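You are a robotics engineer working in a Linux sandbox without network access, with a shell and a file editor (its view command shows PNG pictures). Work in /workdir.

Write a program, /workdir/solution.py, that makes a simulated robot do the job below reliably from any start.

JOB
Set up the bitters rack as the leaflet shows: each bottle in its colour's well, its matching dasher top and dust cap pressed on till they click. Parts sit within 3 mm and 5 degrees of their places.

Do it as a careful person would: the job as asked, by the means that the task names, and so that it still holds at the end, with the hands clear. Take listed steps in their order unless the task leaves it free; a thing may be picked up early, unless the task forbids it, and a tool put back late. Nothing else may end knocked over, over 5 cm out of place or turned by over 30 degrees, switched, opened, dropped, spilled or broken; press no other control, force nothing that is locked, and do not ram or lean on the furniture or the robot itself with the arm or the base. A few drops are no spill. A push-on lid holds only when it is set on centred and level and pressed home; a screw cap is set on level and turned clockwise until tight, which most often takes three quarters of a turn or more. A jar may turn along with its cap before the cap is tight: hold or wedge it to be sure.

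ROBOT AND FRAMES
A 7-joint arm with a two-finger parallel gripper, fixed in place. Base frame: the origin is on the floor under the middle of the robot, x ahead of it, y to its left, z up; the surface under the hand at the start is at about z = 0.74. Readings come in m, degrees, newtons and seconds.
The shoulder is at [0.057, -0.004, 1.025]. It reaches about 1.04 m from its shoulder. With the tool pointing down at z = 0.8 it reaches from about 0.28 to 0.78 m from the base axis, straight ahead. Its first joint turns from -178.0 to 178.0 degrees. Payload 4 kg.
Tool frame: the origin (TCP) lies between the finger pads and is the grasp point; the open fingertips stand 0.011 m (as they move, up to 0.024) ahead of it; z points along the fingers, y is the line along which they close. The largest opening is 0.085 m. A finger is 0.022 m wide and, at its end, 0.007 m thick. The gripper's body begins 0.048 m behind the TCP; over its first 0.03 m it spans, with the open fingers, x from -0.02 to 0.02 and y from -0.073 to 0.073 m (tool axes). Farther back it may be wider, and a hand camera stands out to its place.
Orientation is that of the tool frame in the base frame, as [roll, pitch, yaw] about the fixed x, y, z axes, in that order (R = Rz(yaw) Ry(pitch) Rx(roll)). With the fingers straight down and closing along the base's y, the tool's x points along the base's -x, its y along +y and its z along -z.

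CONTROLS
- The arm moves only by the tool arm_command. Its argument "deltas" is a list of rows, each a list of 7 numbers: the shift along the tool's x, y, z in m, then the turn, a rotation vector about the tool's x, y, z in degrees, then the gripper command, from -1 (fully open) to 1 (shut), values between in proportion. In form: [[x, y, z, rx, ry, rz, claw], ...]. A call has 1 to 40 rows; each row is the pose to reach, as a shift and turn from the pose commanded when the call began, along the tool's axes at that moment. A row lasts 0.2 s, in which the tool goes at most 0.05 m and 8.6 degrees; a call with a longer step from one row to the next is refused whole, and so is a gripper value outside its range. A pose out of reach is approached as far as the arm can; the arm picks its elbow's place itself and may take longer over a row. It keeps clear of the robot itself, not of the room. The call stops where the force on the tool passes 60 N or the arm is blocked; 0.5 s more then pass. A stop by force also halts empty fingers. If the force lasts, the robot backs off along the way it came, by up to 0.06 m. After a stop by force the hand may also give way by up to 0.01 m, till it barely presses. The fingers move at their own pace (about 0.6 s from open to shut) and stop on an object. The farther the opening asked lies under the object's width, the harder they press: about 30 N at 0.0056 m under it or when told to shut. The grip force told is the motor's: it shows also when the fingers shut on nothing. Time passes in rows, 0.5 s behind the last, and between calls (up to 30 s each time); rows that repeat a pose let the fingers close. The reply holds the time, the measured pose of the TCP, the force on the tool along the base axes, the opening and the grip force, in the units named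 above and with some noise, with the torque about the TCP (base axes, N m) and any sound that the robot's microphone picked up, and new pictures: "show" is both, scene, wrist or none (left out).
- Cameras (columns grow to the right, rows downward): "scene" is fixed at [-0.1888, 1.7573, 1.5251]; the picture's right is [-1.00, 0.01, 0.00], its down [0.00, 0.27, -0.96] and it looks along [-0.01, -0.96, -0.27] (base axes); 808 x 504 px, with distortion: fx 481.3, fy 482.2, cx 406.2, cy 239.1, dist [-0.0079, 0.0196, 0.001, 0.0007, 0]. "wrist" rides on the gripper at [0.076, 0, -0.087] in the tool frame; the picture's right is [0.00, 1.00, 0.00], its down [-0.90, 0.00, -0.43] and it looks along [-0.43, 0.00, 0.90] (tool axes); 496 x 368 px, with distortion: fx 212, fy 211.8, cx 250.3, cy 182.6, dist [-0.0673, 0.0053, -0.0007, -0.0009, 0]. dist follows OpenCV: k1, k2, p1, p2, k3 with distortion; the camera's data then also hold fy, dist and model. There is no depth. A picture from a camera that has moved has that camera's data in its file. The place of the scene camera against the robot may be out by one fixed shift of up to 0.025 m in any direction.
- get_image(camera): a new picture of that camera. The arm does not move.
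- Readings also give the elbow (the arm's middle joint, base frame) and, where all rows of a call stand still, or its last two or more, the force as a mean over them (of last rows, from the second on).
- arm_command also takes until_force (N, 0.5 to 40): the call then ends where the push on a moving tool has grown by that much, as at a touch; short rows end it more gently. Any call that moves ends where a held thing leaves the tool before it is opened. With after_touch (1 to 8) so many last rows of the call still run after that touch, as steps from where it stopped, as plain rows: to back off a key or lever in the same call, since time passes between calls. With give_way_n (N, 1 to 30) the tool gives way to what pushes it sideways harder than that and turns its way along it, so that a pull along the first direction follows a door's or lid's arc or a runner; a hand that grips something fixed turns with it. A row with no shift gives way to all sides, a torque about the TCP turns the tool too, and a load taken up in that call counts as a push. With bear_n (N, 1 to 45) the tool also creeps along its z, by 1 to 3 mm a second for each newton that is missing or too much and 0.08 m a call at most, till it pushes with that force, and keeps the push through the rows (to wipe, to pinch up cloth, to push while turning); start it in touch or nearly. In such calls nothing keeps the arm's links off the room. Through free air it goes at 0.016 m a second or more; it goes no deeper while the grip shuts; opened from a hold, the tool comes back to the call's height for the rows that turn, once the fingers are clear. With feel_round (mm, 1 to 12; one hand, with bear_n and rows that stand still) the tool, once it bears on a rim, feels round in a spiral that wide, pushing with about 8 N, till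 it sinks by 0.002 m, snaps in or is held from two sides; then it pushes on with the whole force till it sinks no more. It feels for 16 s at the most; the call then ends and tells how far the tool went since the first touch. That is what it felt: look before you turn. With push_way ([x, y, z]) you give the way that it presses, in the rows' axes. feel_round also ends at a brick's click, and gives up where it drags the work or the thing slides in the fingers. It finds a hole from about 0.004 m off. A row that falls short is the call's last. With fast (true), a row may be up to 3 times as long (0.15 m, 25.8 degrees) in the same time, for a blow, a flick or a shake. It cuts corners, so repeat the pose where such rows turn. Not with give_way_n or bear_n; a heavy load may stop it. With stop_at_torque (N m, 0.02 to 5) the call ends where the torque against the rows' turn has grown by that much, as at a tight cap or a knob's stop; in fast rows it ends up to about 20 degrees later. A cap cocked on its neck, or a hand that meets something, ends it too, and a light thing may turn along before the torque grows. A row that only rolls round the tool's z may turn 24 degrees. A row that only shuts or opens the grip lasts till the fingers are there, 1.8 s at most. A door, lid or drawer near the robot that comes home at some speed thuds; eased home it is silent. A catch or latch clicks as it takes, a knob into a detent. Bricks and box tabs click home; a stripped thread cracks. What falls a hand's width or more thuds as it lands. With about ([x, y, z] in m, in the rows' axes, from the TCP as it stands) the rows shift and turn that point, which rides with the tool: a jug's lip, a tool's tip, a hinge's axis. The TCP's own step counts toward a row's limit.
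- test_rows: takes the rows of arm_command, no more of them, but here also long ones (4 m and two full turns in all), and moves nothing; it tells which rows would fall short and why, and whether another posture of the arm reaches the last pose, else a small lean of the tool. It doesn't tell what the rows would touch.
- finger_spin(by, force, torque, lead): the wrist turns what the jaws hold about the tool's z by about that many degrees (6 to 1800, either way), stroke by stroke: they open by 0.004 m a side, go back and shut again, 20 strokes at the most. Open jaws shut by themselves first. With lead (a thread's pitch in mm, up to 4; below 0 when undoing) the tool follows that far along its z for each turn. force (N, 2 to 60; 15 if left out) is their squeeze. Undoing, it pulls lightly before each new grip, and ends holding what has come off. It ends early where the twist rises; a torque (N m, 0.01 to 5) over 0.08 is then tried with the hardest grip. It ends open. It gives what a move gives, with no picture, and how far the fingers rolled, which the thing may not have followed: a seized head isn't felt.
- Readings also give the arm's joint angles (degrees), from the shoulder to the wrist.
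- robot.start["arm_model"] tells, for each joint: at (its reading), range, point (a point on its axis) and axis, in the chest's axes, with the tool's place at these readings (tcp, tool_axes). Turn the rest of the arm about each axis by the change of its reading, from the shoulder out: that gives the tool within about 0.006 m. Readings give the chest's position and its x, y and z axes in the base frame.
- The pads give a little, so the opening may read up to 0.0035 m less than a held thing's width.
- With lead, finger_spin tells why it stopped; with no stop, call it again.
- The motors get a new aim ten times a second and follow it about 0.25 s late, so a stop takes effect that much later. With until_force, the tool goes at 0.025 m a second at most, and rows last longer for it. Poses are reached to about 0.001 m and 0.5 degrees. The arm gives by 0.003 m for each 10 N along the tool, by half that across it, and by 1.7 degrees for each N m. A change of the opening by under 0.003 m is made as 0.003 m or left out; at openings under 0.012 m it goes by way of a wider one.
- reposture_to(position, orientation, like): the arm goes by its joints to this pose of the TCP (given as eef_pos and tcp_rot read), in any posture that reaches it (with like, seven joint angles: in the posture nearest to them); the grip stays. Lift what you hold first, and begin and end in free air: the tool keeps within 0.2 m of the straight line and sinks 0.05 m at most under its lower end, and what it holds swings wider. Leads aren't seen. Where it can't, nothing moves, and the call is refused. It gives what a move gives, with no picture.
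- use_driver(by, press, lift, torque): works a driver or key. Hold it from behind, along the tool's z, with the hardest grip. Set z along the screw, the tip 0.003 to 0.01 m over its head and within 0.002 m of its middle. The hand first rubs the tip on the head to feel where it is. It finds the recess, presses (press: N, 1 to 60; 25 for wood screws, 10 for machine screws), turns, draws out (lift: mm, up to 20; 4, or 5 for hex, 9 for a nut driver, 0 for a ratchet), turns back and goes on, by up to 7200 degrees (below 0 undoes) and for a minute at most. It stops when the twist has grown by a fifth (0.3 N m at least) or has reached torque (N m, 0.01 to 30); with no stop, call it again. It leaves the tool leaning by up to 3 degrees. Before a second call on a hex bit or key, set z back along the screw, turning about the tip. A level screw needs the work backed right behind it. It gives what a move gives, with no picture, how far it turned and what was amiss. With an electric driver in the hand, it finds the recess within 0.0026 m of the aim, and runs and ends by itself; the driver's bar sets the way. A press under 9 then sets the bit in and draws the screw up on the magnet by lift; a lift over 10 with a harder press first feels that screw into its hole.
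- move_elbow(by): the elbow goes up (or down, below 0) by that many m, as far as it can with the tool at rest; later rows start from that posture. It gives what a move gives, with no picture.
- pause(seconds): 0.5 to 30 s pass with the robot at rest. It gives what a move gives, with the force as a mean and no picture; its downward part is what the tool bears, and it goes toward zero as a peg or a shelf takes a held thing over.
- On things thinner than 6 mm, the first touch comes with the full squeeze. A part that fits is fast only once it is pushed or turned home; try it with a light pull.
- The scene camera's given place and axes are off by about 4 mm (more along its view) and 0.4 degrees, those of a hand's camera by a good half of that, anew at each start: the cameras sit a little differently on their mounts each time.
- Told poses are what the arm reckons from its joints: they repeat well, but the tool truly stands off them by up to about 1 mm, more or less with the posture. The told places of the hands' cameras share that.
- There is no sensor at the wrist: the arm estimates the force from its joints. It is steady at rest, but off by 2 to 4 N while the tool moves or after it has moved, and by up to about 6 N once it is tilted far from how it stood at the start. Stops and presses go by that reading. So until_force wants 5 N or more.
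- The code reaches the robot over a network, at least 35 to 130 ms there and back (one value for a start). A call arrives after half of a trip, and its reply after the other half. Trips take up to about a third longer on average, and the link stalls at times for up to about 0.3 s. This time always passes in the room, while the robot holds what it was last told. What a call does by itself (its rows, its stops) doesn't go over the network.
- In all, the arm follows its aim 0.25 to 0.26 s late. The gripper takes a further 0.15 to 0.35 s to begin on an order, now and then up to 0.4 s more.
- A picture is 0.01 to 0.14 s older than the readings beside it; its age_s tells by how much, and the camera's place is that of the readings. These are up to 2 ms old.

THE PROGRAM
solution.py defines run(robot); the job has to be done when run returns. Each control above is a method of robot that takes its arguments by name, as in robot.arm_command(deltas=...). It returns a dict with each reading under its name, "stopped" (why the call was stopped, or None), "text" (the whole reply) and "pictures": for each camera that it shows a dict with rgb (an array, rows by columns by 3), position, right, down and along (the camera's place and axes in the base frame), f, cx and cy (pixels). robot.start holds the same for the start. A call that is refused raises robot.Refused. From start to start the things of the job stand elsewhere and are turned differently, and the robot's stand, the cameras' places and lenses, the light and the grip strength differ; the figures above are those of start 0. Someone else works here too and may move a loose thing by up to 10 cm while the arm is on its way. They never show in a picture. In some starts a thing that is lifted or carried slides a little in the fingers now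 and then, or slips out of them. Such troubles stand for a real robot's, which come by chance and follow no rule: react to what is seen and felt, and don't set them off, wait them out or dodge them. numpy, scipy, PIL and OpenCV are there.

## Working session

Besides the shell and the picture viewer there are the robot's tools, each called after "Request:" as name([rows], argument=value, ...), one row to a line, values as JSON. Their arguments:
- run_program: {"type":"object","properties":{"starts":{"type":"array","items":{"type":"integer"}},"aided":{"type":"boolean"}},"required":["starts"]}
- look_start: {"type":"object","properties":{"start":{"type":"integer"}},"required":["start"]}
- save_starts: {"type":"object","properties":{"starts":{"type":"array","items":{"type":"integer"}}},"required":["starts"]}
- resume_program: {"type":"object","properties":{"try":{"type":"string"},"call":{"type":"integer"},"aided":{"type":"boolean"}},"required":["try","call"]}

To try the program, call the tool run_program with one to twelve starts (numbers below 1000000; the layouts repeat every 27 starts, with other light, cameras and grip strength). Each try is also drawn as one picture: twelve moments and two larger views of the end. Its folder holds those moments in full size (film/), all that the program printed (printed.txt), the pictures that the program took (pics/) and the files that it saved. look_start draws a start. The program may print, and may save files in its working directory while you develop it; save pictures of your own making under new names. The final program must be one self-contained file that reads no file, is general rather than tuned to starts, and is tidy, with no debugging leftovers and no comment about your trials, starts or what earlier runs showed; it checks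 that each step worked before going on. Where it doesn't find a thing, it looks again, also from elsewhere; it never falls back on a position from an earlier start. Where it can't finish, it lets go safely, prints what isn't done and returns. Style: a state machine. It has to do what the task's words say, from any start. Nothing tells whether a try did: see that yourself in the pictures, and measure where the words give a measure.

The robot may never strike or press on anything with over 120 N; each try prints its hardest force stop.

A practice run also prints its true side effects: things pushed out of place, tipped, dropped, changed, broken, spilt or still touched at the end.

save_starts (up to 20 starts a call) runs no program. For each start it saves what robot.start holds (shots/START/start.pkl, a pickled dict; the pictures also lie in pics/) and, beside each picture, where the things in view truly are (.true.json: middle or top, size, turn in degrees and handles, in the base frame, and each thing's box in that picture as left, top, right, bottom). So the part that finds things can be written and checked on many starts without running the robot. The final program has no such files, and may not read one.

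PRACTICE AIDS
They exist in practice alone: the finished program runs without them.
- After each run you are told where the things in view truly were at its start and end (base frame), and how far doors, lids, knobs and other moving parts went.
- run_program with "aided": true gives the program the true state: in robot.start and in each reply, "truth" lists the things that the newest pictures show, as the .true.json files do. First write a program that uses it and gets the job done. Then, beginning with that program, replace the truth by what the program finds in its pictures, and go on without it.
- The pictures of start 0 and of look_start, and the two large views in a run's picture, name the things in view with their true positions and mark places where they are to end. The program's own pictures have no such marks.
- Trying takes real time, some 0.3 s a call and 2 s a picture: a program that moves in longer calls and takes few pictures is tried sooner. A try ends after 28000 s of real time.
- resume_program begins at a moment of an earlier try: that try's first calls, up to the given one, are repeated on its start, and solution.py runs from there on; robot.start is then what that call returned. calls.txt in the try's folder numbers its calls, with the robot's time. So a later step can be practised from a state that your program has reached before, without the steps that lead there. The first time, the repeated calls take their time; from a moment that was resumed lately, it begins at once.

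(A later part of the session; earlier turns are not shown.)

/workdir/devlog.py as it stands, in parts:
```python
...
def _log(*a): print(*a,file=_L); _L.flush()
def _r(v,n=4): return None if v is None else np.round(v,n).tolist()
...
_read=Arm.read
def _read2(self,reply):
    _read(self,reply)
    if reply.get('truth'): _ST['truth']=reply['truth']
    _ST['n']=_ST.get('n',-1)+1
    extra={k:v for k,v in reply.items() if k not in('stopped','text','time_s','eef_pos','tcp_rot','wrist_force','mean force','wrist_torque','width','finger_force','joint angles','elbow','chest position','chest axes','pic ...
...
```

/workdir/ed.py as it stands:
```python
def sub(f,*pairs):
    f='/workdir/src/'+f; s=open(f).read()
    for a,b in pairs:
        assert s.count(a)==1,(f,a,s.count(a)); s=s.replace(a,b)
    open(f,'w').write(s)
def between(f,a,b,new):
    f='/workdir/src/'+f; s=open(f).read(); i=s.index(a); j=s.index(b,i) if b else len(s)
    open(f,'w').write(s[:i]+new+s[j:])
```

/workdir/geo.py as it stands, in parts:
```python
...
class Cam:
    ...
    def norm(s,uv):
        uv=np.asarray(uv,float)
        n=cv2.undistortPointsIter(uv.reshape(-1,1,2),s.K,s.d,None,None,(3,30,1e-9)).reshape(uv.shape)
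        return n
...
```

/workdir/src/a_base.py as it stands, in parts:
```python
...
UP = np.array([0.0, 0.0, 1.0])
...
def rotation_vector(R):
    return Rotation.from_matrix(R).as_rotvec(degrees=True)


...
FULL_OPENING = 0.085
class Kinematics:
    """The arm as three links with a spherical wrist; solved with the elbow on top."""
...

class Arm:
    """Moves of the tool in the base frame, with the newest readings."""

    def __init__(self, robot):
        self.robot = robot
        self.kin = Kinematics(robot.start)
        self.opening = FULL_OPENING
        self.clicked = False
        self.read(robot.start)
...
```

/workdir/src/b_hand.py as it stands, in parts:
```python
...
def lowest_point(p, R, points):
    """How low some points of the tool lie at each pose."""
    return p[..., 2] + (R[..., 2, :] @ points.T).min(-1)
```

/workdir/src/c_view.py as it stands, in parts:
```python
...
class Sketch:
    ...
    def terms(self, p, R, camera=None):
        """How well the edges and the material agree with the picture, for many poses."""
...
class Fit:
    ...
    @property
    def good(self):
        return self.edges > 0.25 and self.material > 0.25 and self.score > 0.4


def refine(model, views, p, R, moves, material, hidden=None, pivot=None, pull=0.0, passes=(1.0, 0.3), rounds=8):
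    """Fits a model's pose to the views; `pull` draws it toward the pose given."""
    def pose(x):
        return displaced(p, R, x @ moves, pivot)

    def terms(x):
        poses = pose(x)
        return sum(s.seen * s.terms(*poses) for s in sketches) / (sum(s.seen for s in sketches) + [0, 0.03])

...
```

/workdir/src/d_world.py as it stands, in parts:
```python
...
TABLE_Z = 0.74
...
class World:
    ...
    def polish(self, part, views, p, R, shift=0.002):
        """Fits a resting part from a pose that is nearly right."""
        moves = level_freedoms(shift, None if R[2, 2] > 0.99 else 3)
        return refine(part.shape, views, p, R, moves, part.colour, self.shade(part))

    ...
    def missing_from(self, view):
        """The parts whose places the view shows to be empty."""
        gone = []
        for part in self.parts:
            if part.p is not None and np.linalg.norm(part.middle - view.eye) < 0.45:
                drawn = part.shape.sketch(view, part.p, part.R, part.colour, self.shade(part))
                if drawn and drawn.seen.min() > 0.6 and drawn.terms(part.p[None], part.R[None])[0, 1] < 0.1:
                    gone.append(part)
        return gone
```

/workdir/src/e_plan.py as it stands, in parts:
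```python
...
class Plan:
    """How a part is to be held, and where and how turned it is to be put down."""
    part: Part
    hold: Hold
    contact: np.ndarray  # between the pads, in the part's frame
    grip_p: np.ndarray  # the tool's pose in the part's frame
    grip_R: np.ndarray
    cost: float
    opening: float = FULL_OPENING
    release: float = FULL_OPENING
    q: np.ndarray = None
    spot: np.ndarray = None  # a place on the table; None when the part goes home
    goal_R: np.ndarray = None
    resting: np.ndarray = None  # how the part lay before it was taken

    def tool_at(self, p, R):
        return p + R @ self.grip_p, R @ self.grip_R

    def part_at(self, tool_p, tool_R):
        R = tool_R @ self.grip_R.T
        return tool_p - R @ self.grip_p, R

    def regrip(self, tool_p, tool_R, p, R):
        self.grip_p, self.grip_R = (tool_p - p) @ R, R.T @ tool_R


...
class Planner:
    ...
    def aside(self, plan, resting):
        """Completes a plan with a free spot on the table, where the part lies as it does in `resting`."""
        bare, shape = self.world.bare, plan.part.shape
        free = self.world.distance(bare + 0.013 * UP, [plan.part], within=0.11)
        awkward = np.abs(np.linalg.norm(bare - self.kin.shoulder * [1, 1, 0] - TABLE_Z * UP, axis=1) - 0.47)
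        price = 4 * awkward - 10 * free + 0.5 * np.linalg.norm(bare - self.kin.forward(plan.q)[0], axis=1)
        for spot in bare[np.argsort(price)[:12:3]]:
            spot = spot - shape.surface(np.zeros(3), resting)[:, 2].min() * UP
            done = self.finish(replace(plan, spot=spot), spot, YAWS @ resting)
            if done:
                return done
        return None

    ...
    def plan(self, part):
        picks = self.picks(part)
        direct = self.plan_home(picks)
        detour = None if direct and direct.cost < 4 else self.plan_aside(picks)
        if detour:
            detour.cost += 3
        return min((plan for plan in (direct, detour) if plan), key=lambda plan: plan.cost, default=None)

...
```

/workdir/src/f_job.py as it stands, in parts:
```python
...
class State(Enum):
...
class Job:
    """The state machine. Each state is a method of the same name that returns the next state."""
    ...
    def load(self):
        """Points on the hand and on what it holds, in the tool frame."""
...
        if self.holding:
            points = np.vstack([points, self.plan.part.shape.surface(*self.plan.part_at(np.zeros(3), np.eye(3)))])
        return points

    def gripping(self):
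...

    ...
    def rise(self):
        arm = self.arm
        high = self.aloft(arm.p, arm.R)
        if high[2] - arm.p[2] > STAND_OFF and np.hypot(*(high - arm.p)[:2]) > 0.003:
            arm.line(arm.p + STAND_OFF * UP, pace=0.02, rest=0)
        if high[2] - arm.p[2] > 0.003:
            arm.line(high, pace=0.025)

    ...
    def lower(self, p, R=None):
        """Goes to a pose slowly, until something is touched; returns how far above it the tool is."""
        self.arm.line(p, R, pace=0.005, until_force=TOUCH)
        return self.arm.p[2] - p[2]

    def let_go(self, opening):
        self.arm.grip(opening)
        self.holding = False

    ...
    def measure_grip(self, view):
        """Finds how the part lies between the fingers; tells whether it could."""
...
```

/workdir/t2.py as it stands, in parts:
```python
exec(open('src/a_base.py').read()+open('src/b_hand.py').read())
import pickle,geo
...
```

```bash
cd /workdir && cat src/f_job.py; cat devlog.py; cat dv.py ed.py lg.sh mk.sh
```

```text
# ---------------------------------------------------------------------------- the job

MOST_TRIES = 8
MOST_SEARCHES = 2
TOUCH = 7.0  # newtons
PUSHES = (24.0, 38.0)


class State(Enum):
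    SURVEY = auto()
    CHOOSE = auto()
    SEARCH = auto()
    APPROACH = auto()
    GRASP = auto()
    CARRY = auto()
    ALIGN = auto()
    INSERT = auto()
    RELEASE = auto()
    PRESS = auto()
    VERIFY = auto()
    SET_DOWN = auto()
    RECOVER = auto()
    INSPECT = auto()
    FINISH = auto()
    DONE = auto()


class Job:
    """The state machine. Each state is a method of the same name that returns the next state."""

    def __init__(self, robot):
        self.arm, self.world = Arm(robot), World()
        self.planner = Planner(self.arm.kin, self.world)
        self.cast = self.correction = self.plan = None
        self.holding = False
        self.misses = 0
        self.inspections = 0

    def run(self):
        state = State.SURVEY
        while state is not State.DONE:
            state = self.step(state)

    def step(self, state):
        return getattr(self, state.name.lower())()

    # ------------------------------------------------------------------------ looking and moving

    def shoot(self):
        arm = self.arm
        arm.send([np.zeros(6)], show="wrist")
        return arm.reply["pictures"]["wrist"], arm.p, arm.R, arm.width

    def look(self):
        view = View(self.shoot(), self.cast, self.correction)
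        if self.holding:
            view.cover(self.plan.part.shape.surface(*self.held_pose()))
        return view

    def vantage(self, azimuth, radius):
        """A tool pose for looking down at the table; close to the robot the camera looks back a little."""
        foot = self.arm.kin.shoulder * [1, 1, 0]
        lean = np.interp(radius, [0.36, 0.56], [12, 30])
        return foot + radius * heading(azimuth) + (TABLE_Z + 0.29) * UP, tool_frame(azimuth, lean)

    def azimuth(self, p):
        return bearing(p - self.arm.kin.shoulder)

    def sweep(self, azimuths, radius):
        """Takes pictures along an arc round the shoulder, from its nearer end on."""
        azimuths = sorted(azimuths, reverse=bool(self.azimuth(self.arm.p) > np.mean(azimuths)))
        self.travel(*self.vantage(azimuths[0], radius))
        shots = []
        for azimuth in azimuths:
            self.arm.line(*self.vantage(azimuth, radius))
            shots.append(self.shoot())
        return shots

    def held_pose(self):
        return self.plan.part_at(self.arm.p, self.arm.R)

    def load(self):
        """Points on the hand and on what it holds, in the tool frame."""
        points = hand_body(self.plan.hold.width if self.holding else self.arm.opening)[0]
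        if self.holding:
            points = np.vstack([points, self.plan.part.shape.surface(*self.plan.part_at(np.zeros(3), np.eye(3)))])
        return points

    def gripping(self):
        return abs(self.arm.width - self.plan.hold.width) < 0.0045

    def aloft(self, p, R):
        """The place above a tool pose at which the hand and its load clear all parts."""
        return self.planner.above(p, R, max(self.planner.level() - lowest_point(p, R, self.load()), 0))

    def rise(self):
        arm = self.arm
        high = self.aloft(arm.p, arm.R)
        if high[2] - arm.p[2] > STAND_OFF and np.hypot(*(high - arm.p)[:2]) > 0.003:
            arm.line(arm.p + STAND_OFF * UP, pace=0.02, rest=0)
        if high[2] - arm.p[2] > 0.003:
            arm.line(high, pace=0.025)

    def travel(self, p, R):
        """Goes through the free air over the parts to a place above a pose; tells whether it got there."""
        arm = self.arm
        self.rise()
        p = self.aloft(p, R)
        q = arm.kin.inverse(p, R)[0]
        if np.abs(q - arm.q).max() > 25:
            for leg in self.planner.route(arm.q, q, self.load()):
                if self.holding and not self.gripping():
                    return False
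                if not arm.swing(*arm.kin.forward(leg)[:2], leg):
                    arm.line(*arm.kin.forward(leg)[:2])
        if self.holding and not self.gripping():
            return False
        arm.line(p, R, pace=0.03)
        return np.linalg.norm(arm.p - p) < 0.01

    def lower(self, p, R=None):
        """Goes to a pose slowly, until something is touched; returns how far above it the tool is."""
        self.arm.line(p, R, pace=0.005, until_force=TOUCH)
        return self.arm.p[2] - p[2]

    def let_go(self, opening):
        self.arm.grip(opening)
        self.holding = False

    def notice(self, view):
        """Gives up the places of parts that the view shows to be gone; tells whether there were any."""
        gone = self.world.missing_from(view)
        for part in gone:
            self.lose(part, part.p)
        return bool(gone)

    def lose(self, part, trace):
        """Marks a part as missing, with all that sat on it."""
        for other in self.world.parts:
            if other.base is part and other.done:
                self.lose(other, trace)
        part.lose(trace)

    # ------------------------------------------------------------------------ finding things

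    def survey(self):
        """Finds the rack, the other fixtures and the parts, and how the camera sits on the hand."""
        world = self.world
        self.arm.grip(FULL_OPENING)
        shots, self.correction, covered = [], np.zeros(6), []
        for azimuths in (range(-66, 45, 22), (66, 88, 110), (-88, -110, -132)):
            shots += self.sweep(azimuths, 0.56)
            covered += azimuths
            self.cast = colour_cast([shot[0] for shot in shots])
            rack = find_fixture(RACK, [View(shot, self.cast, self.correction) for shot in shots])
            if rack:
                break
        else:
            return State.FINISH
        around = self.azimuth(rack.p) + np.array([-44, -22, 0, 22, 44])
        beyond = [azimuth for azimuth in around if not min(covered) - 12 < azimuth < max(covered) + 12]
        shots += self.sweep(beyond, 0.56) if beyond else []
        shots += self.sweep(around, 0.37)
        views = [View(shot, self.cast, self.correction) for shot in shots]
        world.fixtures = {model: fit for model in (RACK, BLOCK, LEAFLET) if (fit := find_fixture(model, views))}
        world.fixtures.setdefault(RACK, rack)
        trays = [(model, fit) for model, fit in world.fixtures.items() if model is not LEAFLET]
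        self.correction = calibrate(views, trays)
        for view in views:
            view.mount(self.correction)
        for model in world.fixtures:
            world.refit(model, views)
        world.map_table(views)
        world.read_labels(views)
        if not world.wells:
            world.read_labels([View(shot, self.cast, self.correction) for shot in self.sweep(around, 0.46)])
        world.find(views)
        return State.CHOOSE if world.wells else State.FINISH

    def search(self):
        """Looks for a missing part: from where the hand is, round its last place, then all over."""
        world, part = self.world, self.sought()
        part.searches += 1
        self.rise()
        self.arm.grip(FULL_OPENING)
        centre = self.azimuth(world.fixtures[RACK].p)
        arcs = [(centre + np.arange(-55, 56, 22), radius) for radius in (0.48, 0.64, 0.37)]
        if part.trace is not None:
            radius = np.clip(np.hypot(*(part.trace - self.arm.kin.shoulder)[:2]) - 0.06, 0.4, 0.66)
            arcs.insert(0, (self.azimuth(part.trace) + np.array([-12, 12]), radius))
        views = [self.look()]
        while True:
            for view in views:
                self.notice(view)
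            world.find(views)
            if part.p is not None or not arcs:
                return State.CHOOSE
            views = [View(shot, self.cast, self.correction) for shot in self.sweep(*arcs.pop(0))]

    def due(self):
        """The parts of the leaflet's first step that is not finished and not given up."""
        for shape in (BOTTLE, TOP, CAP):
            parts = [part for part in self.world.parts if part.shape is shape and not part.done
                     and (part.base is None or part.base.done) and part.tries < MOST_TRIES
                     and (part.p is not None or part.searches < MOST_SEARCHES)]
            if parts:
                return parts
        return []

    def sought(self):
        """A missing part that is to be looked for now."""
        fresh = [part for part in self.world.parts if part.p is None and part.searches == 0]
        due = self.due()
        return next(iter(fresh or (due if all(part.p is None for part in due) else [])), None)

    def choose(self):
        """Picks the next move: a part to its home, or a part out of the way."""
        if self.sought():
            return State.SEARCH
        due = [part for part in self.due() if part.p is not None]
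        if not due:
            return State.INSPECT
        self.plan = self.planner.next_move(due)
        if self.plan is None:
            for part in due:
                part.tries = MOST_TRIES
            return State.CHOOSE
        self.plan.part.tries += 1
        return State.APPROACH

    # ------------------------------------------------------------------------ taking a part

    def approach(self):
        """Goes over the part in two steps, and measures it after each."""
        arm, plan, part = self.arm, self.plan, self.plan.part
        self.rise()
        arm.grip(plan.opening)
        if not self.travel(*plan.tool_at(part.p, part.R)):
            return State.CHOOSE
        for near in (False, True):
            p, R = plan.tool_at(part.p, part.R)
            if near:
                arm.line(p + STAND_OFF * UP, R, pace=0.025)
            view = self.look()
            if not self.world.observe(part, view):
                self.lose(part, part.p)
            if self.notice(view) or part.p is None or not self.planner.still_free(plan, p, R):
                return State.CHOOSE
        if self.world.is_home(part) and plan.spot is None:
            return State.PRESS if part.base else State.VERIFY
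        return State.GRASP

    def grasp(self):
        """Goes down round the part and shuts the fingers."""
        arm, plan, part = self.arm, self.plan, self.plan.part
        p, R = plan.tool_at(part.p, part.R)
        arm.line(p + 0.75 * STAND_OFF * UP, R, pace=0.02, rest=0)
        if self.lower(p, R) > 0.004:
            return State.RECOVER
        if arm.stopped:
            arm.line(arm.p + 0.001 * UP)
        arm.grip(0.0)
        if not self.gripping():
            return State.RECOVER
        off = (part.p + part.R @ plan.contact - arm.p) @ arm.R[:, 1]
        plan.regrip(arm.p, arm.R, part.p - off * arm.R[:, 1], part.R)
        self.holding, self.misses, plan.resting, part.p = True, 0, part.R, None
        return State.CARRY

    def recover(self):
        """After a failed grasp or a slip: opens the hand and has the part looked for."""
        self.let_go(self.plan.opening)
        self.lose(self.plan.part, self.arm.p)
        self.arm.pause(1.5)
        return State.CHOOSE

    # ------------------------------------------------------------------------ putting it in

    def hover(self):
        """Where the held part's origin waits over its home."""
        handling = HANDLING[self.plan.part.shape]
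        return self.world.home(self.plan.part) + (handling.depth + handling.hover) * UP

    def carry(self):
        plan = self.plan
        there = self.travel(*plan.tool_at(self.hover() if plan.spot is None else plan.spot, plan.goal_R))
        if not self.gripping():
            return State.RECOVER
        return State.ALIGN if there and plan.spot is None else State.SET_DOWN

    def measure_grip(self, view):
        """Finds how the part lies between the fingers; tells whether it could."""
        arm, plan, part = self.arm, self.plan, self.plan.part
        p, R = self.held_pose()
        x, y, z = arm.R.T
        fits = []
        for slip in (1, 4):
            moves = freedoms([0.0015 * slip * x, 0.0004 * y, 0.0015 * slip * z],
                             [2.0 * slip * y, 0.5 * np.cross(y, R[:, 2])])
            fits.append(refine(part.shape, [view], p, R, moves, part.colour, pivot=p + R @ plan.contact,
                               pull=0.004, passes=(1.0, 0.6, 0.2)))
        fit = fits[1] if fits[1].score > fits[0].score + 0.02 else fits[0]
        if fit.good:
            plan.regrip(arm.p, arm.R, fit.p, fit.R)
        return fit.good

    def measure_home(self, view):
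        """Measures the well or the part that the held one goes onto; tells whether it is there."""
        part = self.plan.part
        view.cover(part.shape.surface(*self.held_pose()))
        if part.base is None:
            self.world.refit(RACK, [view])
            return True
        fit = self.world.polish(part.base, [view], part.base.p, np.eye(3), shift=0.001)
        if fit.edges > 0.25:
            part.base.p = (part.base.p + fit.p) / 2
        return fit.edges > 0.25

    def align(self):
        """Brings the part upright over its home, by what the camera shows of both."""
        arm, plan = self.arm, self.plan
        for _ in range(3):
            arm.line(*plan.tool_at(self.hover(), plan.goal_R), pace=0.02)
            view = View(self.shoot(), self.cast, self.correction)
            if not self.gripping():
                return State.RECOVER
            if not self.measure_grip(view):
                return State.SET_DOWN
            if not self.measure_home(view):
                self.lose(plan.part.base, plan.part.base.p)
                return State.SET_DOWN
            p, R = self.held_pose()
            plan.goal_R = frame_along(UP, R[:, 0])
            if angle_between(R[:, 2], UP) > 8:
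                self.plan = self.planner.homeward(replace(plan, q=arm.q), plan.goal_R) or plan
                return State.SET_DOWN if self.plan is plan else State.CARRY
            if np.linalg.norm(p - self.hover()) < 0.004 and angle_between(R[:, 2], UP) < 4:
                break
        return State.INSERT

    def insert(self):
        """Lowers the part into its home until it rests, and checks the depth."""
        arm, plan, part = self.arm, self.plan, self.plan.part
        p, R = plan.tool_at(self.world.home(part), plan.goal_R)
        arm.line(p + (HANDLING[part.shape].depth + 0.008) * UP, R, pace=0.015)
        arm.clicked = False
        short = self.lower(p - 0.008 * UP, R) - 0.008
        if not self.gripping():
            return State.RECOVER
        if short < 0.007:
            return State.RELEASE
        self.misses += 1
        arm.line(*plan.tool_at(self.hover(), plan.goal_R), pace=0.015)
        return State.ALIGN if self.misses < 3 else State.SET_DOWN

    def release(self):
        part = self.plan.part
        self.let_go(self.plan.release)
        part.p, part.R = self.world.home(part), np.eye(3)
        return State.PRESS if part.base and not self.arm.clicked else State.VERIFY

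    def press(self):
        """Presses a top or a cap down with the fingertips, till it clicks or bears a firm push."""
        arm, part = self.arm, self.plan.part
        handling, down = HANDLING[part.shape], -UP @ arm.R
        tip = fingertip_reach(handling.straddle)
        touch = [0.01 * down[0], 0, tip] if down[2] > 0.75 else [0.011 * np.sign(down[0]), 0, tip - 0.003]
        p = self.world.home(part) + handling.crown * UP - arm.R @ touch
        arm.line(p + 0.012 * UP, pace=0.012)
        arm.grip(handling.straddle)
        arm.clicked = False
        for force in PUSHES:
            if not arm.clicked:
                arm.line(p - 0.04 * UP, pace=0.005, until_force=force)
        home = arm.clicked or abs(arm.p[2] - p[2]) < 0.003
        arm.line(p + 0.012 * UP, pace=0.012)
        arm.grip(self.plan.release)
        if not home:
            self.lose(part, part.p)
        return State.VERIFY if home else State.CHOOSE

    def verify(self):
        """Checks by a picture that the part sits in its home."""
        part = self.plan.part
        self.arm.line(self.plan.tool_at(part.p, self.plan.goal_R)[0] + STAND_OFF * UP, pace=0.015)
        fit = self.world.polish(part, [self.look()], part.p, part.R, shift=0.001)
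        part.p = fit.p
        part.done = fit.edges > 0.25 and self.world.is_home(part)
        if not part.done:
            self.lose(part, part.p)
        return State.CHOOSE

    def set_down(self):
        """Puts the held part on a free spot of the table, to be taken anew."""
        arm, part = self.arm, self.plan.part
        if self.plan.spot is None:
            self.plan = self.planner.aside(replace(self.plan, q=arm.q), self.plan.resting) or self.plan
        if self.plan.spot is None:
            return State.FINISH
        p, R = self.plan.tool_at(self.plan.spot, self.plan.goal_R)
        if self.travel(p, R):
            arm.line(p + 0.025 * UP, R, pace=0.025)
            self.lower(p - 0.01 * UP, R)
        if not self.gripping():
            return State.RECOVER
        middle = self.plan.spot + part.shape.coloured.mean() * self.plan.goal_R[:, 2]
        self.let_go(self.plan.release)
        arm.line(arm.p + STAND_OFF * UP, pace=0.015)
        fit = self.world.fit_at(part, middle, [self.look()])
        if fit.good:
            part.p, part.R = fit.p, fit.R
        else:
            self.lose(part, middle)
        return State.CHOOSE

    # ------------------------------------------------------------------------ the end

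    def inspect(self):
        """Looks the rack over from the front, and goes back to work if something is amiss."""
        rack = self.world.fixtures[RACK]
        self.inspections += 1
        radius = max(np.hypot(*(rack.p - self.arm.kin.shoulder)[:2]) - 0.12, 0.4)
        shots = self.sweep(self.azimuth(rack.p) + np.array([-8, 8]), radius)
        amiss = [self.notice(View(shot, self.cast, self.correction)) for shot in shots]
        return State.CHOOSE if any(amiss) and self.inspections < 3 else State.FINISH

    def finish(self):
        """Leaves the hand empty and clear, and tells what is not done."""
        if self.holding:
            self.lower(self.arm.p - 0.25 * UP)
            self.let_go(self.plan.opening)
        self.rise()
        left = [str(part) for part in self.world.parts if not part.done]
        print("Not done: " + ", ".join(left) if left else "The rack is set up.")
        return State.DONE


def run(robot):
    Job(robot).run()


# ======================= development logging (not part of the final program)
import pickle as _pk, time as _tm, traceback as _tb
_L=open('log.txt','w'); _SH=[]; _ST={'state':None}
def _log(*a): print(*a,file=_L); _L.flush()
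def _r(v,n=4): return None if v is None else np.round(v,n).tolist()
_NM={'bottle':('bitters bottle',0.064),'dasher top':('dasher top',0.004),'dust cap':('dust cap',0.015)}
def _err(job,shape,p,R):
    T=[t for t in _ST.get('truth') or [] if t['name']==_NM[shape.name][0]]
    if not T: return ''
    c=p+_NM[shape.name][1]*R[:,2]; t=min(T,key=lambda t:np.linalg.norm(c-t['centre']))
    return f"err{_r((c-t['centre'])*1e3,1)} tilt {angle_between(R[:,2],UP):.1f}/{t['tilt']}"
_read=Arm.read
def _read2(self,reply):
    _read(self,reply)
    if reply.get('truth'): _ST['truth']=reply['truth']
    _ST['n']=_ST.get('n',-1)+1
    extra={k:v for k,v in reply.items() if k not in('stopped','text','time_s','eef_pos','tcp_rot','wrist_force','mean force','wrist_torque','width','finger_force','joint angles','elbow','chest position','chest axes','pictures','arm_model','truth') and not k.startswith('joints allow')}
    _log(f"    #{_ST['n']} t{reply['time_s']} p{_r(self.p)} w{self.width} F{_r(self.force,1)} q{np.round(self.q).astype(int).tolist()}",('STOP:'+self.stopped[15:60]) if self.stopped else '',extra or '',_ST.pop('cmd',''))
Arm.read=_read2
_send=Arm.send
_CM=[]
def _send2(self,steps,**o):
    p,R=self.p,self.R; _send(self,steps,**o); _CM.append(('rows',np.array(steps[-1]),p,R,self.p,self.R,bool(self.stopped),_ST['state'],len(steps)))
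Arm.send=_send2
_swing=Arm.swing
def _swing2(self,p,R,q):
    ok=_swing(self,p,R,q)
    _CM.append(('swing',(p,R),None,None,self.p,self.R,not ok,_ST['state'],0))
    if not ok: _log('  SWING REFUSED',_r(q,0)); _ST['n']+=1
    return ok
Arm.swing=_swing2
_shoot=Job.shoot
def _shoot2(self):
    s=_shoot(self); pic=dict(s[0]); pic['rgb']=cv2.imencode('.png',pic['rgb'])[1]
    pl=self.plan
    _SH.append(dict(n=_ST['n'],state=_ST['state'],shot=(pic,*s[1:]),truth=self.arm.reply.get('truth'),cast=self.cast,cor=self.correction,holding=self.holding,
       parts=[(p.p,p.R,p.done) for p in self.world.parts],fix={(RACK,BLOCK,LEAFLET).index(m):(f.p,f.R) for m,f in self.world.fixtures.items()},wells=self.world.wells,
       plan=pl and (self.world.parts.index(pl.part),pl.contact,pl.grip_p,pl.grip_R,pl.hold.width)))
    _log(f'  shot {len(_SH)-1}'); return s
Job.shoot=_shoot2
_refine=refine
def refine(model,views,p,R,moves,material,hidden=None,pivot=None,pull=0.0,passes=(1.0,0.3),rounds=8):
    f=_refine(model,views,p,R,moves,material,hidden,pivot,pull,passes,rounds)
    if _ST['state'] in('ALIGN','VERIFY','INSPECT'):
        _log(f"  fit {getattr(model,'name','tray')} d{_r((f.p-p)*1e3,1)} a{angle_between(f.R[:,2],R[:,2]):.1f} e{f.edges:.2f} m{f.material:.2f}",_err(None,model,f.p,f.R) if hasattr(model,'name') else '')
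    return f
_obs=World.observe
def _obs2(self,part,view):
    p,R=part.p,part.R; ok=_obs(self,part,view); _log(f"  observe {ok} d{_r((part.p-p)*1e3,1)} a{angle_between(part.axis,R[:,2]):.1f}",_err(None,part.shape,part.p,part.R)); return ok
World.observe=_obs2
_lose=Part.lose
def _lose2(self,trace): _log('  LOSE',self,_r(trace,3)); _ST['ev'].append(f"lose {self} in {_ST['state']}"); _lose(self,trace)
Part.lose=_lose2; _ST['ev']=[]
_step=Job.step
def _step2(self,state):
    _ST['state']=state.name; t0=_tm.process_time(); pl=self.plan
    _log(f"{state.name} {pl.part if pl and state.name not in('CHOOSE','SEARCH') else ''}")
    nxt=_step(self,state); pl=self.plan
    if state.name in('SURVEY','SEARCH'):
        _log('  cor',_r(self.correction),self.world.wells,{type(m).__name__:(_r(f.p,3),round(float(bearing(f.R[:,0])),1)) for m,f in self.world.fixtures.items()})
        for p in self.world.parts: _log('  ',p,_r(p.p,3),None if p.p is None else _r(p.axis,2))
    if nxt.name=='APPROACH':
        _log(f"  plan {pl.part} cost {pl.cost:.1f} beta {np.degrees(np.arctan2(pl.grip_R[2,0],-pl.grip_R[2,2])):.0f} w {pl.hold.width} open {pl.opening:.3f} spot {_r(pl.spot,3)}")
        if pl.spot is not None: _ST['ev'].append(f'aside {pl.part}')
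    ok={'SURVEY':'CHOOSE','CHOOSE':'APPROACH INSPECT','APPROACH':'GRASP','GRASP':'CARRY','CARRY':'ALIGN','ALIGN':'INSERT','INSERT':'RELEASE','RELEASE':'PRESS VERIFY','PRESS':'VERIFY','VERIFY':'CHOOSE','INSPECT':'FINISH','FINISH':'DONE','SEARCH':'CHOOSE','RECOVER':'CHOOSE','SET_DOWN':'CHOOSE'}
    if nxt.name not in ok.get(state.name,''): _ST['ev'].append(f"{state.name}>{nxt.name}@{_ST['n']}")
    if state.name=='VERIFY' and not pl.part.done: _ST['ev'].append(f"notdone {pl.part}@{_ST['n']}")
    _log(f"  cpu {_tm.process_time()-t0:.1f}")
    return nxt
Job.step=_step2
_run=run
def run(robot):
    try: _run(robot)
    except Exception: print(_tb.format_exc()[-900:])
    finally:
        _pk.dump((_SH,{k:v for k,v in robot.start.items() if k not in('pictures',)}),open('shots.pkl','wb')); _pk.dump(_CM,open('cmd.pkl','wb')); print(f"cpu {_tm.process_time():.0f}",'; '.join(_ST['ev'])[:700])
import glob,pickle,os,time,sys
exec(''.join(open(f).read() for f in sorted(glob.glob('/workdir/src/*.py'))))
np.set_printoptions(precision=4,suppress=True,linewidth=200)
def shot(o): return (o['pictures']['wrist'],np.array(o['eef_pos']),Rotation.from_euler('xyz',o['tcp_rot'],degrees=True).as_matrix(),o['width'])
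def ld(f): o=pickle.load(open(f,'rb')); return o.get('o',o)
def mkview(o,cast,cor):
    v=View(shot(o),cast,cor); v.rgb=o['pictures']['wrist']['rgb']; v.truth=o.get('truth'); return v
_x=np.load('/workdir/runs/005_start7/cal.npy'); COR7=np.r_[CAMERA_AXES@_x[:3],CAMERA_AXES@np.degrees(_x[3:])]; CAST7=np.float32([-0.02,0.04])
def zoom(v,P,half=0.04,n=300,sk=None,gamma=0.65,txt=''):
    c=v.project(np.array(P)[None])[0]; hp=max(half*v.focal[0]/max(((P-v.eye)@v.axes)[2],0.03),8); s=n/(2*hp)
    M=np.array([[s,0,n/2-s*c[0]],[0,s,n/2-s*c[1]]]); im=cv2.warpAffine(np.ascontiguousarray(v.rgb[...,::-1]),M,(n,n),flags=cv2.INTER_CUBIC); im=((im/255)**gamma*255).astype(np.uint8)
    for k,p,R in sk or []:
        if k is None: continue
        for u in v.project(k.edges@R.T+p): cv2.circle(im,tuple(np.int32((M@[*u,1])*16)),14,(255,255,0),-1,cv2.LINE_AA,4)
    cv2.putText(im,txt,(3,12),0,.42,(255,255,255)); return im
def montage(ims,cols,f='/workdir/tmp/a.png'):
    ims=list(ims)
    while len(ims)%cols: ims.append(ims[0]*0)
    cv2.imwrite(f,np.vstack([np.hstack(ims[i:i+cols]) for i in range(0,len(ims),cols)]))
def ldworld(s):
    fx,wells,parts,table,bare=pickle.load(open(f'/workdir/tmp/world{s}.pkl','rb')); W=World(); W.fixtures={(RACK,BLOCK,LEAFLET)[k]:Fit(*v) for k,v in fx.items()}; W.wells=wells; W.table=table; W.bare=bare
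    for pt,(p,R) in zip(W.parts,parts): pt.p,pt.R=p,R
    return W
def ldrun(run):
    SH,start=pickle.load(open(f'/workdir/runs/{run}/shots.pkl','rb'))
    for s in SH: s['shot'][0]['rgb']=cv2.imdecode(s['shot'][0]['rgb'],1)
    last=SH[-1]
    for s in SH:
        if s['state']=='SURVEY': s['cast'],s['cor']=last['cast'],last['cor']
    return SH,start
def sview(s):
    v=View(s['shot'],s['cast'],s['cor']); v.rgb=s['shot'][0]['rgb']; return v
def sworld(s):
    W=World(); W.fixtures={(RACK,BLOCK,LEAFLET)[k]:Fit(*v) for k,v in s['fix'].items()}; W.wells=s['wells']
    for pt,(p,R,d) in zip(W.parts,s['parts']): pt.p,pt.R,pt.done=p,R,d
    return W
def splan(s,W):
    i,c,gp,gR,w=s['plan']; return Plan(W.parts[i],Hold((),w,0,0),c,gp,gR,0)
def sub(f,*pairs):
    f='/workdir/src/'+f; s=open(f).read()
    for a,b in pairs:
        assert s.count(a)==1,(f,a,s.count(a)); s=s.replace(a,b)
    open(f,'w').write(s)
def between(f,a,b,new):
    f='/workdir/src/'+f; s=open(f).read(); i=s.index(a); j=s.index(b,i) if b else len(s)
    open(f,'w').write(s[:i]+new+s[j:])
# lg.sh run from to
awk "/#$2 /,/#$3 /" /workdir/runs/$1/log.txt | grep -v "^  cpu\|^   [a-z]\|^  cor" | sed 's/^ *//; s/, /,/g' | cut -c1-${4:-135}
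cd /workdir; cat src/*.py devlog.py > solution.py; python3 -c "import ast;ast.parse(open('solution.py').read())"
```

```bash
cd /workdir && ls runs | tail -8 && grep -h "STOP" runs/012_*/log.txt | sed 's/.*STOP://' | cut -c1-50 | sort | uniq -c; grep -h -B2 -A3 "STOP:.*left" runs/012_*/log.txt | cut -c1-200 | head -40; ls runs/012_start33
```

```text
010_start1
010_start15
010_start6
011_start34
012_start15
012_start33
012_start34
012_start37
      4 10: the force on the tool changed by as much  {'st
     12 11: the force on the tool changed by as much  {'st
      1 3: the held thing left the tool; the commande {'st
      1 4: the held thing left the tool; the commande {'st
      3 5: the force on the tool changed by as much a {'st
     12 6: the force on the tool changed by as much a {'st
      3 7: the force on the tool changed by as much a {'he
      8 7: the force on the tool changed by as much a {'st
      1 7: the held thing left the tool; the commande {'st
     21 8: the force on the tool changed by as much a {'he
     22 8: the force on the tool changed by as much a {'st
      3 9: the force on the tool changed by as much a {'he
     12 9: the force on the tool changed by as much a {'st
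  cpu 0.0
CARRY yellow bottle
    #58 t124.9 p[0.7141, -0.1777, 0.9082] w0.0 F[-0.5, 1.3, 0.4] q[-15, 60, 1, 33, 0, 87, 15] STOP:3: the held thing left the tool; the commande {'stopped in row 3': 'the held thing left the tool; the
    #59 t126.8 p[0.6797, -0.1687, 1.0312] w0.0 F[0.0, 2.6, 1.2] q[-15, 53, 1, 26, 0, 101, 15]   
  cpu 0.0
RECOVER yellow bottle
--
SET_DOWN orange dasher top
    #59 t139.1 p[0.4957, 0.0041, 0.9224] w0.0147 F[2.0, 0.5, 0.7] q[11, 23, 1, 104, 18, 51, -21]   
    #60 t141.0 p[0.4972, 0.0034, 0.7944] w0.0 F[-0.5, -1.0, 0.9] q[14, 37, 5, 112, 23, 31, -29] STOP:7: the held thing left the tool; the commande {'stopped in row 7': 'the held thing left the tool; t
    #61 t143.3 p[0.497, 0.0034, 0.7648] w0.0 F[0.9, 0.9, 2.1] q[15, 40, 6, 113, 24, 26, -31] STOP:9: the force on the tool changed by as much a {'stopped in row 9': "the force on the tool changed by a
  cpu 0.0
RECOVER orange dasher top
--
  cpu 0.0
CARRY orange bottle
    #94 t201.3 p[0.4259, 0.0918, 0.9562] w0.0 F[1.8, 0.8, 0.4] q[13, 15, -1, 107, 0, 58, -14] STOP:4: the held thing left the tool; the commande {'stopped in row 4': 'the held thing left the tool; the
  cpu 0.0
RECOVER orange bottle
    #95 t202.8 p[0.4263, 0.092, 0.956] w0.0477 F[2.0, -0.2, 0.5] q[13, 15, -1, 107, 0, 58, -14]   
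calls.txt
cmd.pkl
film
film.png
log.txt
pics
printed.txt
shots.pkl
solution.py
```

View /workdir/start0/pics/000_wrist.png

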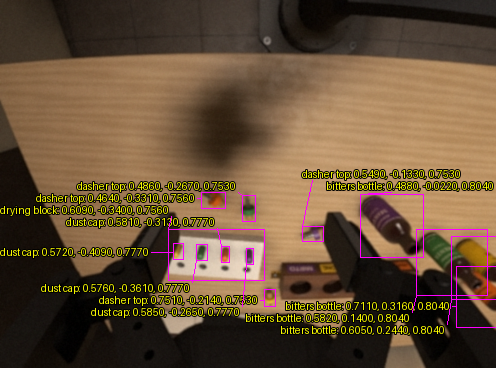

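View /workdir/start0/pics/000_scene.png

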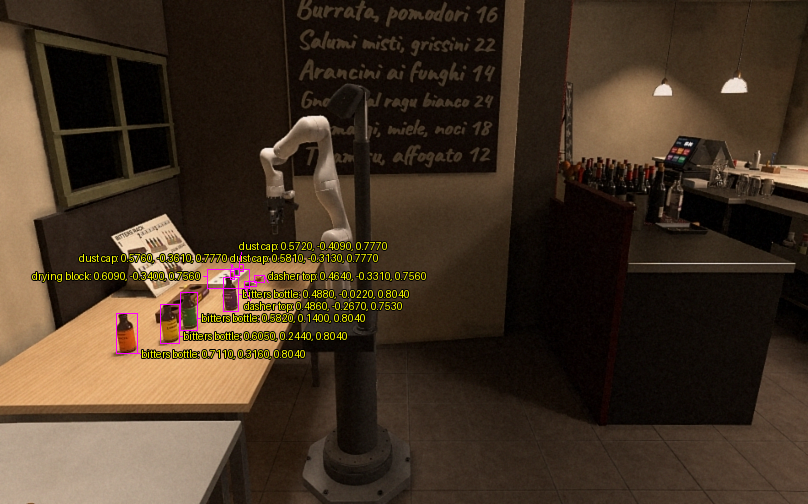

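```bash
cd /workdir && grep -h "STOP:.*left" runs/012_*/log.txt | head -1 | cut -c100-500; grep -h "STOP:.*changed" runs/012_*/log.txt | head -2 | cut -c100-600; head -5 runs/012_start33/calls.txt | cut -c1-300; cat runs/012_start33/printed.txt | head
```

```text
3: the held thing left the tool; the commande {'stopped in row 3': 'the held thing left the tool; the commanded pose is now the measured one'} 
OP:11: the force on the tool changed by as much  {'stopped in row 11': "the force on the tool changed by as much as was asked; the commanded pose now lies on the row's line, as far along as the tool got"} 
TOP:11: the force on the tool changed by as much  {'stopped in row 11': "the force on the tool changed by as much as was asked; the commanded pose now lies on the row's line, as far along as the tool got"} 
1 7.6 s reposture_to
2 8.6 s arm_command
3 9.6 s arm_command
4 10.4 s arm_command
5 12.5 s arm_command
The rack is set up.
cpu 180 aside yellow dasher top; CARRY>SET_DOWN@38; aside orange dasher top; CARRY>SET_DOWN@58; SET_DOWN>RECOVER@61; lose orange dasher top in RECOVER; CHOOSE>SEARCH@63; CARRY>RECOVER@94; lose orange bottle in RECOVER; CHOOSE>SEARCH@96; lose yellow bottle in APPROACH; APPROACH>CHOOSE@128; CHOOSE>SEARCH@128
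```

```bash
cd /workdir && cp -r src tmp/src_012 && cat > tmp/e1.py <<'EOF'
from ed import *
between('a_base.py','class Arm:',None,'''class Slip(Exception):
    """The held part has left the fingers."""


class Arm:
    """Moves of the tool in the base frame, with the newest readings."""

    def __init__(self, robot):
        self.robot = robot
        self.kin = Kinematics(robot.start)
        self.opening = FULL_OPENING
        self.holding = self.clicked = False
        self.read(robot.start)

    def read(self, reply, aim=None):
        """Takes in a reply. `aim` is the pose that was commanded; it is kept if the tool got there."""
        self.reply = reply
        self.p = np.array(reply["eef_pos"], float)
        self.R = Rotation.from_euler("xyz", reply["tcp_rot"], degrees=True).as_matrix()
        self.q = np.array(reply["joint angles"], float)
        self.width = reply["width"]
        self.stopped = reply.get("stopped")
        self.clicked |= "snap" in str(reply.get("heard"))
        reached = (aim is not None and not self.stopped and np.linalg.norm(aim[0] - self.p) < 0.0015
                   and np.linalg.norm(rotation_vector(aim[1].T @ self.R)) < 0.7)
        self.aim_p, self.aim_R = aim if reached else (self.p, self.R)
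        if self.holding and self.width < 0.003:
            raise Slip

    def send(self, points, frames, **options):
        """Runs one row for each pose, at the present opening."""
        claw = np.clip(1 - 2 * self.opening / FULL_OPENING, -1, 1)
        points, frames = np.array(points), np.array(frames)
        rows = np.c_[(points - self.aim_p) @ self.aim_R, rotation_vector(self.aim_R.T @ frames),
                     np.full(len(points), claw)]
        self.read(self.robot.arm_command(deltas=rows.tolist(), **options), (points[-1], frames[-1]))

    def stay(self, **options):
        self.send([self.aim_p], [self.aim_R], **options)

    def grip(self, opening):
        if opening != self.opening or abs(self.width - opening) > 0.004:
            self.opening = opening
            self.stay()

    def pause(self, seconds):
        self.read(self.robot.pause(seconds=seconds), (self.aim_p, self.aim_R))

    def line(self, p, R=None, pace=0.04, rest=1, **options):
        """Goes straight to a pose, `pace` metres a row, and stays there for `rest` rows."""
        spin = np.zeros(3) if R is None else rotation_vector(self.aim_R.T @ R)
        count = int(max(np.linalg.norm(p - self.aim_p) / pace, np.linalg.norm(spin) / 7)) + 1
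        share = np.r_[np.linspace(0, 1, count + 1)[1:], np.ones(rest)][:, None]
        points = self.aim_p + share * (p - self.aim_p)
        frames = self.aim_R @ Rotation.from_rotvec(share * spin, degrees=True).as_matrix()
        for first in range(0, len(share), 40):
            self.send(points[first:first + 40], frames[first:first + 40], **options)
            if self.stopped:
                return

    def swing(self, p, R, q):
        """Goes to a pose by the joints; tells whether the robot took the order."""
        angles = Rotation.from_matrix(R).as_euler("xyz", degrees=True)
        try:
            reply = self.robot.reposture_to(position=p.tolist(), orientation=angles.tolist(), like=q.tolist())
        except self.robot.Refused:
            return False
        self.read(reply, (p, R))
        return True
''')
sub('c_view.py',('''    def good(self):
        return self.edges > 0.25 and self.material > 0.25 and self.score > 0.4
''','''    def good(self):
        """Enough to believe in a part at a new place."""
        return self.edges > 0.25 and self.material > 0.25 and self.score > 0.4

    @property
    def tracked(self):
        """Enough to believe in a part where it is expected."""
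        return self.edges > 0.42 or (self.score > 0.33 and self.material > 0.08)
'''))
sub('d_world.py',('''        if fit.good:
            part.p, part.R = fit.p, fit.R
        return fit.good
''','''        if fit.tracked:
            part.p, part.R = fit.p, fit.R
        return fit.tracked
'''),('''                if drawn and drawn.seen.min() > 0.6 and drawn.terms(part.p[None], part.R[None])[0, 1] < 0.1:
''','''                if (drawn and drawn.seen.min() > 0.6 and drawn.terms(part.p[None], part.R[None])[0, 1] < 0.1
                        and not self.polish(part, [view], part.p, part.R).tracked):
'''))
sub('e_plan.py',('''    resting: np.ndarray = None  # how the part lay before it was taken
''','''    source: tuple = None  # the part's pose before it was taken
'''),('np.argsort(price)[:12:3]','np.argsort(price)[:30:4]'))
import re
s=open('/workdir/src/f_job.py').read()
s=s.replace('self.holding','self.arm.holding'); open('/workdir/src/f_job.py','w').write(s)
sub('f_job.py',('''        self.arm.holding = False
        self.misses = 0
        self.inspections = 0
''','''        self.misses = self.refusals = self.inspections = 0
'''),('''        return getattr(self, state.name.lower())()
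''','''        try:
            return getattr(self, state.name.lower())()
        except Slip:
            self.arm.holding = False
            return State.RECOVER
        except self.arm.robot.Refused as refusal:
            print(f"The robot refused an order: {refusal}")
            self.refusals += 1
            if self.refusals > MOST_REFUSALS:
                return State.DONE if state is State.FINISH else State.FINISH
            return State.SET_DOWN if self.arm.holding else State.CHOOSE if self.world.wells else State.SURVEY
'''),('MOST_SEARCHES = 2\n','MOST_SEARCHES = 2\nMOST_REFUSALS = 3\n'),
('arm.send([np.zeros(6)], show="wrist")','arm.stay(show="wrist")'),
('''                if self.arm.holding and not self.gripping():
                    return False
                if not arm.swing''','''                if not arm.swing'''),
('''        if self.arm.holding and not self.gripping():
            return False
        arm.line(p, R, pace=0.03)''','''        arm.line(p, R, pace=0.03)'''),
('''        self.arm.grip(opening)
        self.arm.holding = False
''','''        self.arm.holding = False
        self.arm.grip(opening)
'''),
('self.arm.holding, self.misses, plan.resting, part.p = True, 0, part.R, None','arm.holding, self.misses, plan.source, part.p = True, 0, (part.p, part.R), None'),
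('''        if not self.gripping():
            return State.RECOVER
        return State.ALIGN if there''','''        return State.ALIGN if there'''),
('''        if fit.good:
            plan.regrip(arm.p, arm.R, fit.p, fit.R)
        return fit.good''','''        if fit.tracked:
            plan.regrip(arm.p, arm.R, fit.p, fit.R)
        return fit.tracked'''),
('''            if not self.gripping():
                return State.RECOVER
            if not self.measure_grip(view):''','''            if not self.gripping() or not self.measure_grip(view):'''),
('''        if not self.gripping():
            return State.RECOVER
        if short < 0.007:''','''        if short < 0.007:'''),
('''        if self.plan.spot is None:
            self.plan = self.planner.aside(replace(self.plan, q=arm.q), self.plan.resting) or self.plan
        if self.plan.spot is None:
            return State.FINISH
''','''        if self.plan.spot is None:
            p, R = self.plan.source
            self.plan = (self.planner.aside(replace(self.plan, q=arm.q), R)
                         or replace(self.plan, spot=p, goal_R=R, release=self.plan.opening))
'''),
('"""Puts the held part on a free spot of the table, to be taken anew."""','"""Puts the held part on a free spot of the table, or else back, to be taken anew."""'),
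('''        if not self.gripping():
            return State.RECOVER
        middle =''','''        middle ='''),
('''        if fit.good:
            part.p, part.R = fit.p, fit.R
        else:''','''        if fit.tracked:
            part.p, part.R = fit.p, fit.R
        else:'''),
('''        if self.arm.holding:
            self.lower(self.arm.p - 0.25 * UP)
            self.let_go(self.plan.opening)
        self.rise()
        left = [str(part) for part in self.world.parts if not part.done]
        print("Not done: " + ", ".join(left) if left else "The rack is set up.")
''','''        left = [str(part) for part in self.world.parts if not part.done]
        print("Not done: " + ", ".join(left) if left else "The rack is set up.")
        if self.arm.holding:
            self.lower(self.arm.p - (lowest_point(self.arm.p, self.arm.R, self.load()) - TABLE_Z) * UP)
            self.let_go(self.plan.opening)
        self.rise()
'''))
s=open('/workdir/devlog.py').read()
a=s.index('def _read2'); b=s.index("_shoot=Job.shoot")
s=s[:a]+'''def _read2(self,reply,aim=None):
    try: _read(self,reply,aim)
    finally:
        if reply.get('truth'): _ST['truth']=reply['truth']
        _ST['n']=_ST.get('n',-1)+1
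        extra={k:v for k,v in reply.items() if k not in('stopped','text','time_s','eef_pos','tcp_rot','wrist_force','mean force','wrist_torque','width','finger_force','joint angles','elbow','chest position','chest axes','pictures','arm_model','truth') and not k.startswith('joints allow') and not k.startswith('stopped in')}
        _log(f"    #{_ST['n']} t{reply['time_s']} p{_r(self.p)} w{self.width} F{_r(reply['wrist_force'],1)} q{np.round(self.q).astype(int).tolist()}",('STOP:'+self.stopped[15:50]) if self.stopped else '',extra or '')
        if self.stopped and 'changed by' not in self.stopped and 'left the' not in self.stopped: _ST['ev'].append(f"STOP {self.stopped[15:50]}@{_ST['n']}")
        if 'thud' in str(reply.get('heard')): _ST['ev'].append(f"thud@{_ST['n']}")
        if aim is not None: _CM.append((aim,self.p,self.R,bool(self.stopped),_ST['state']))
Arm.read=_read2
_CM=[]
_swing=Arm.swing
def _swing2(self,p,R,q):
    ok=_swing(self,p,R,q)
    if not ok: _log('  SWING REFUSED',_r(q,0)); _ST['n']+=1; _ST['ev'].append(f"refused@{_ST['n']}")
    return ok
Arm.swing=_swing2
'''+s[b:]
s=s.replace('holding=self.holding','holding=self.arm.holding').replace("'CARRY':'ALIGN'","'CARRY':'ALIGN SET_DOWN'")
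open('/workdir/devlog.py','w').write(s)
EOF
python3 -c "exec(open('tmp/e1.py').read())" && sh mk.sh && grep -n "arm.force\|self.force\|\.resting\|follow" src/*.py; nproc
```

```text
2
```

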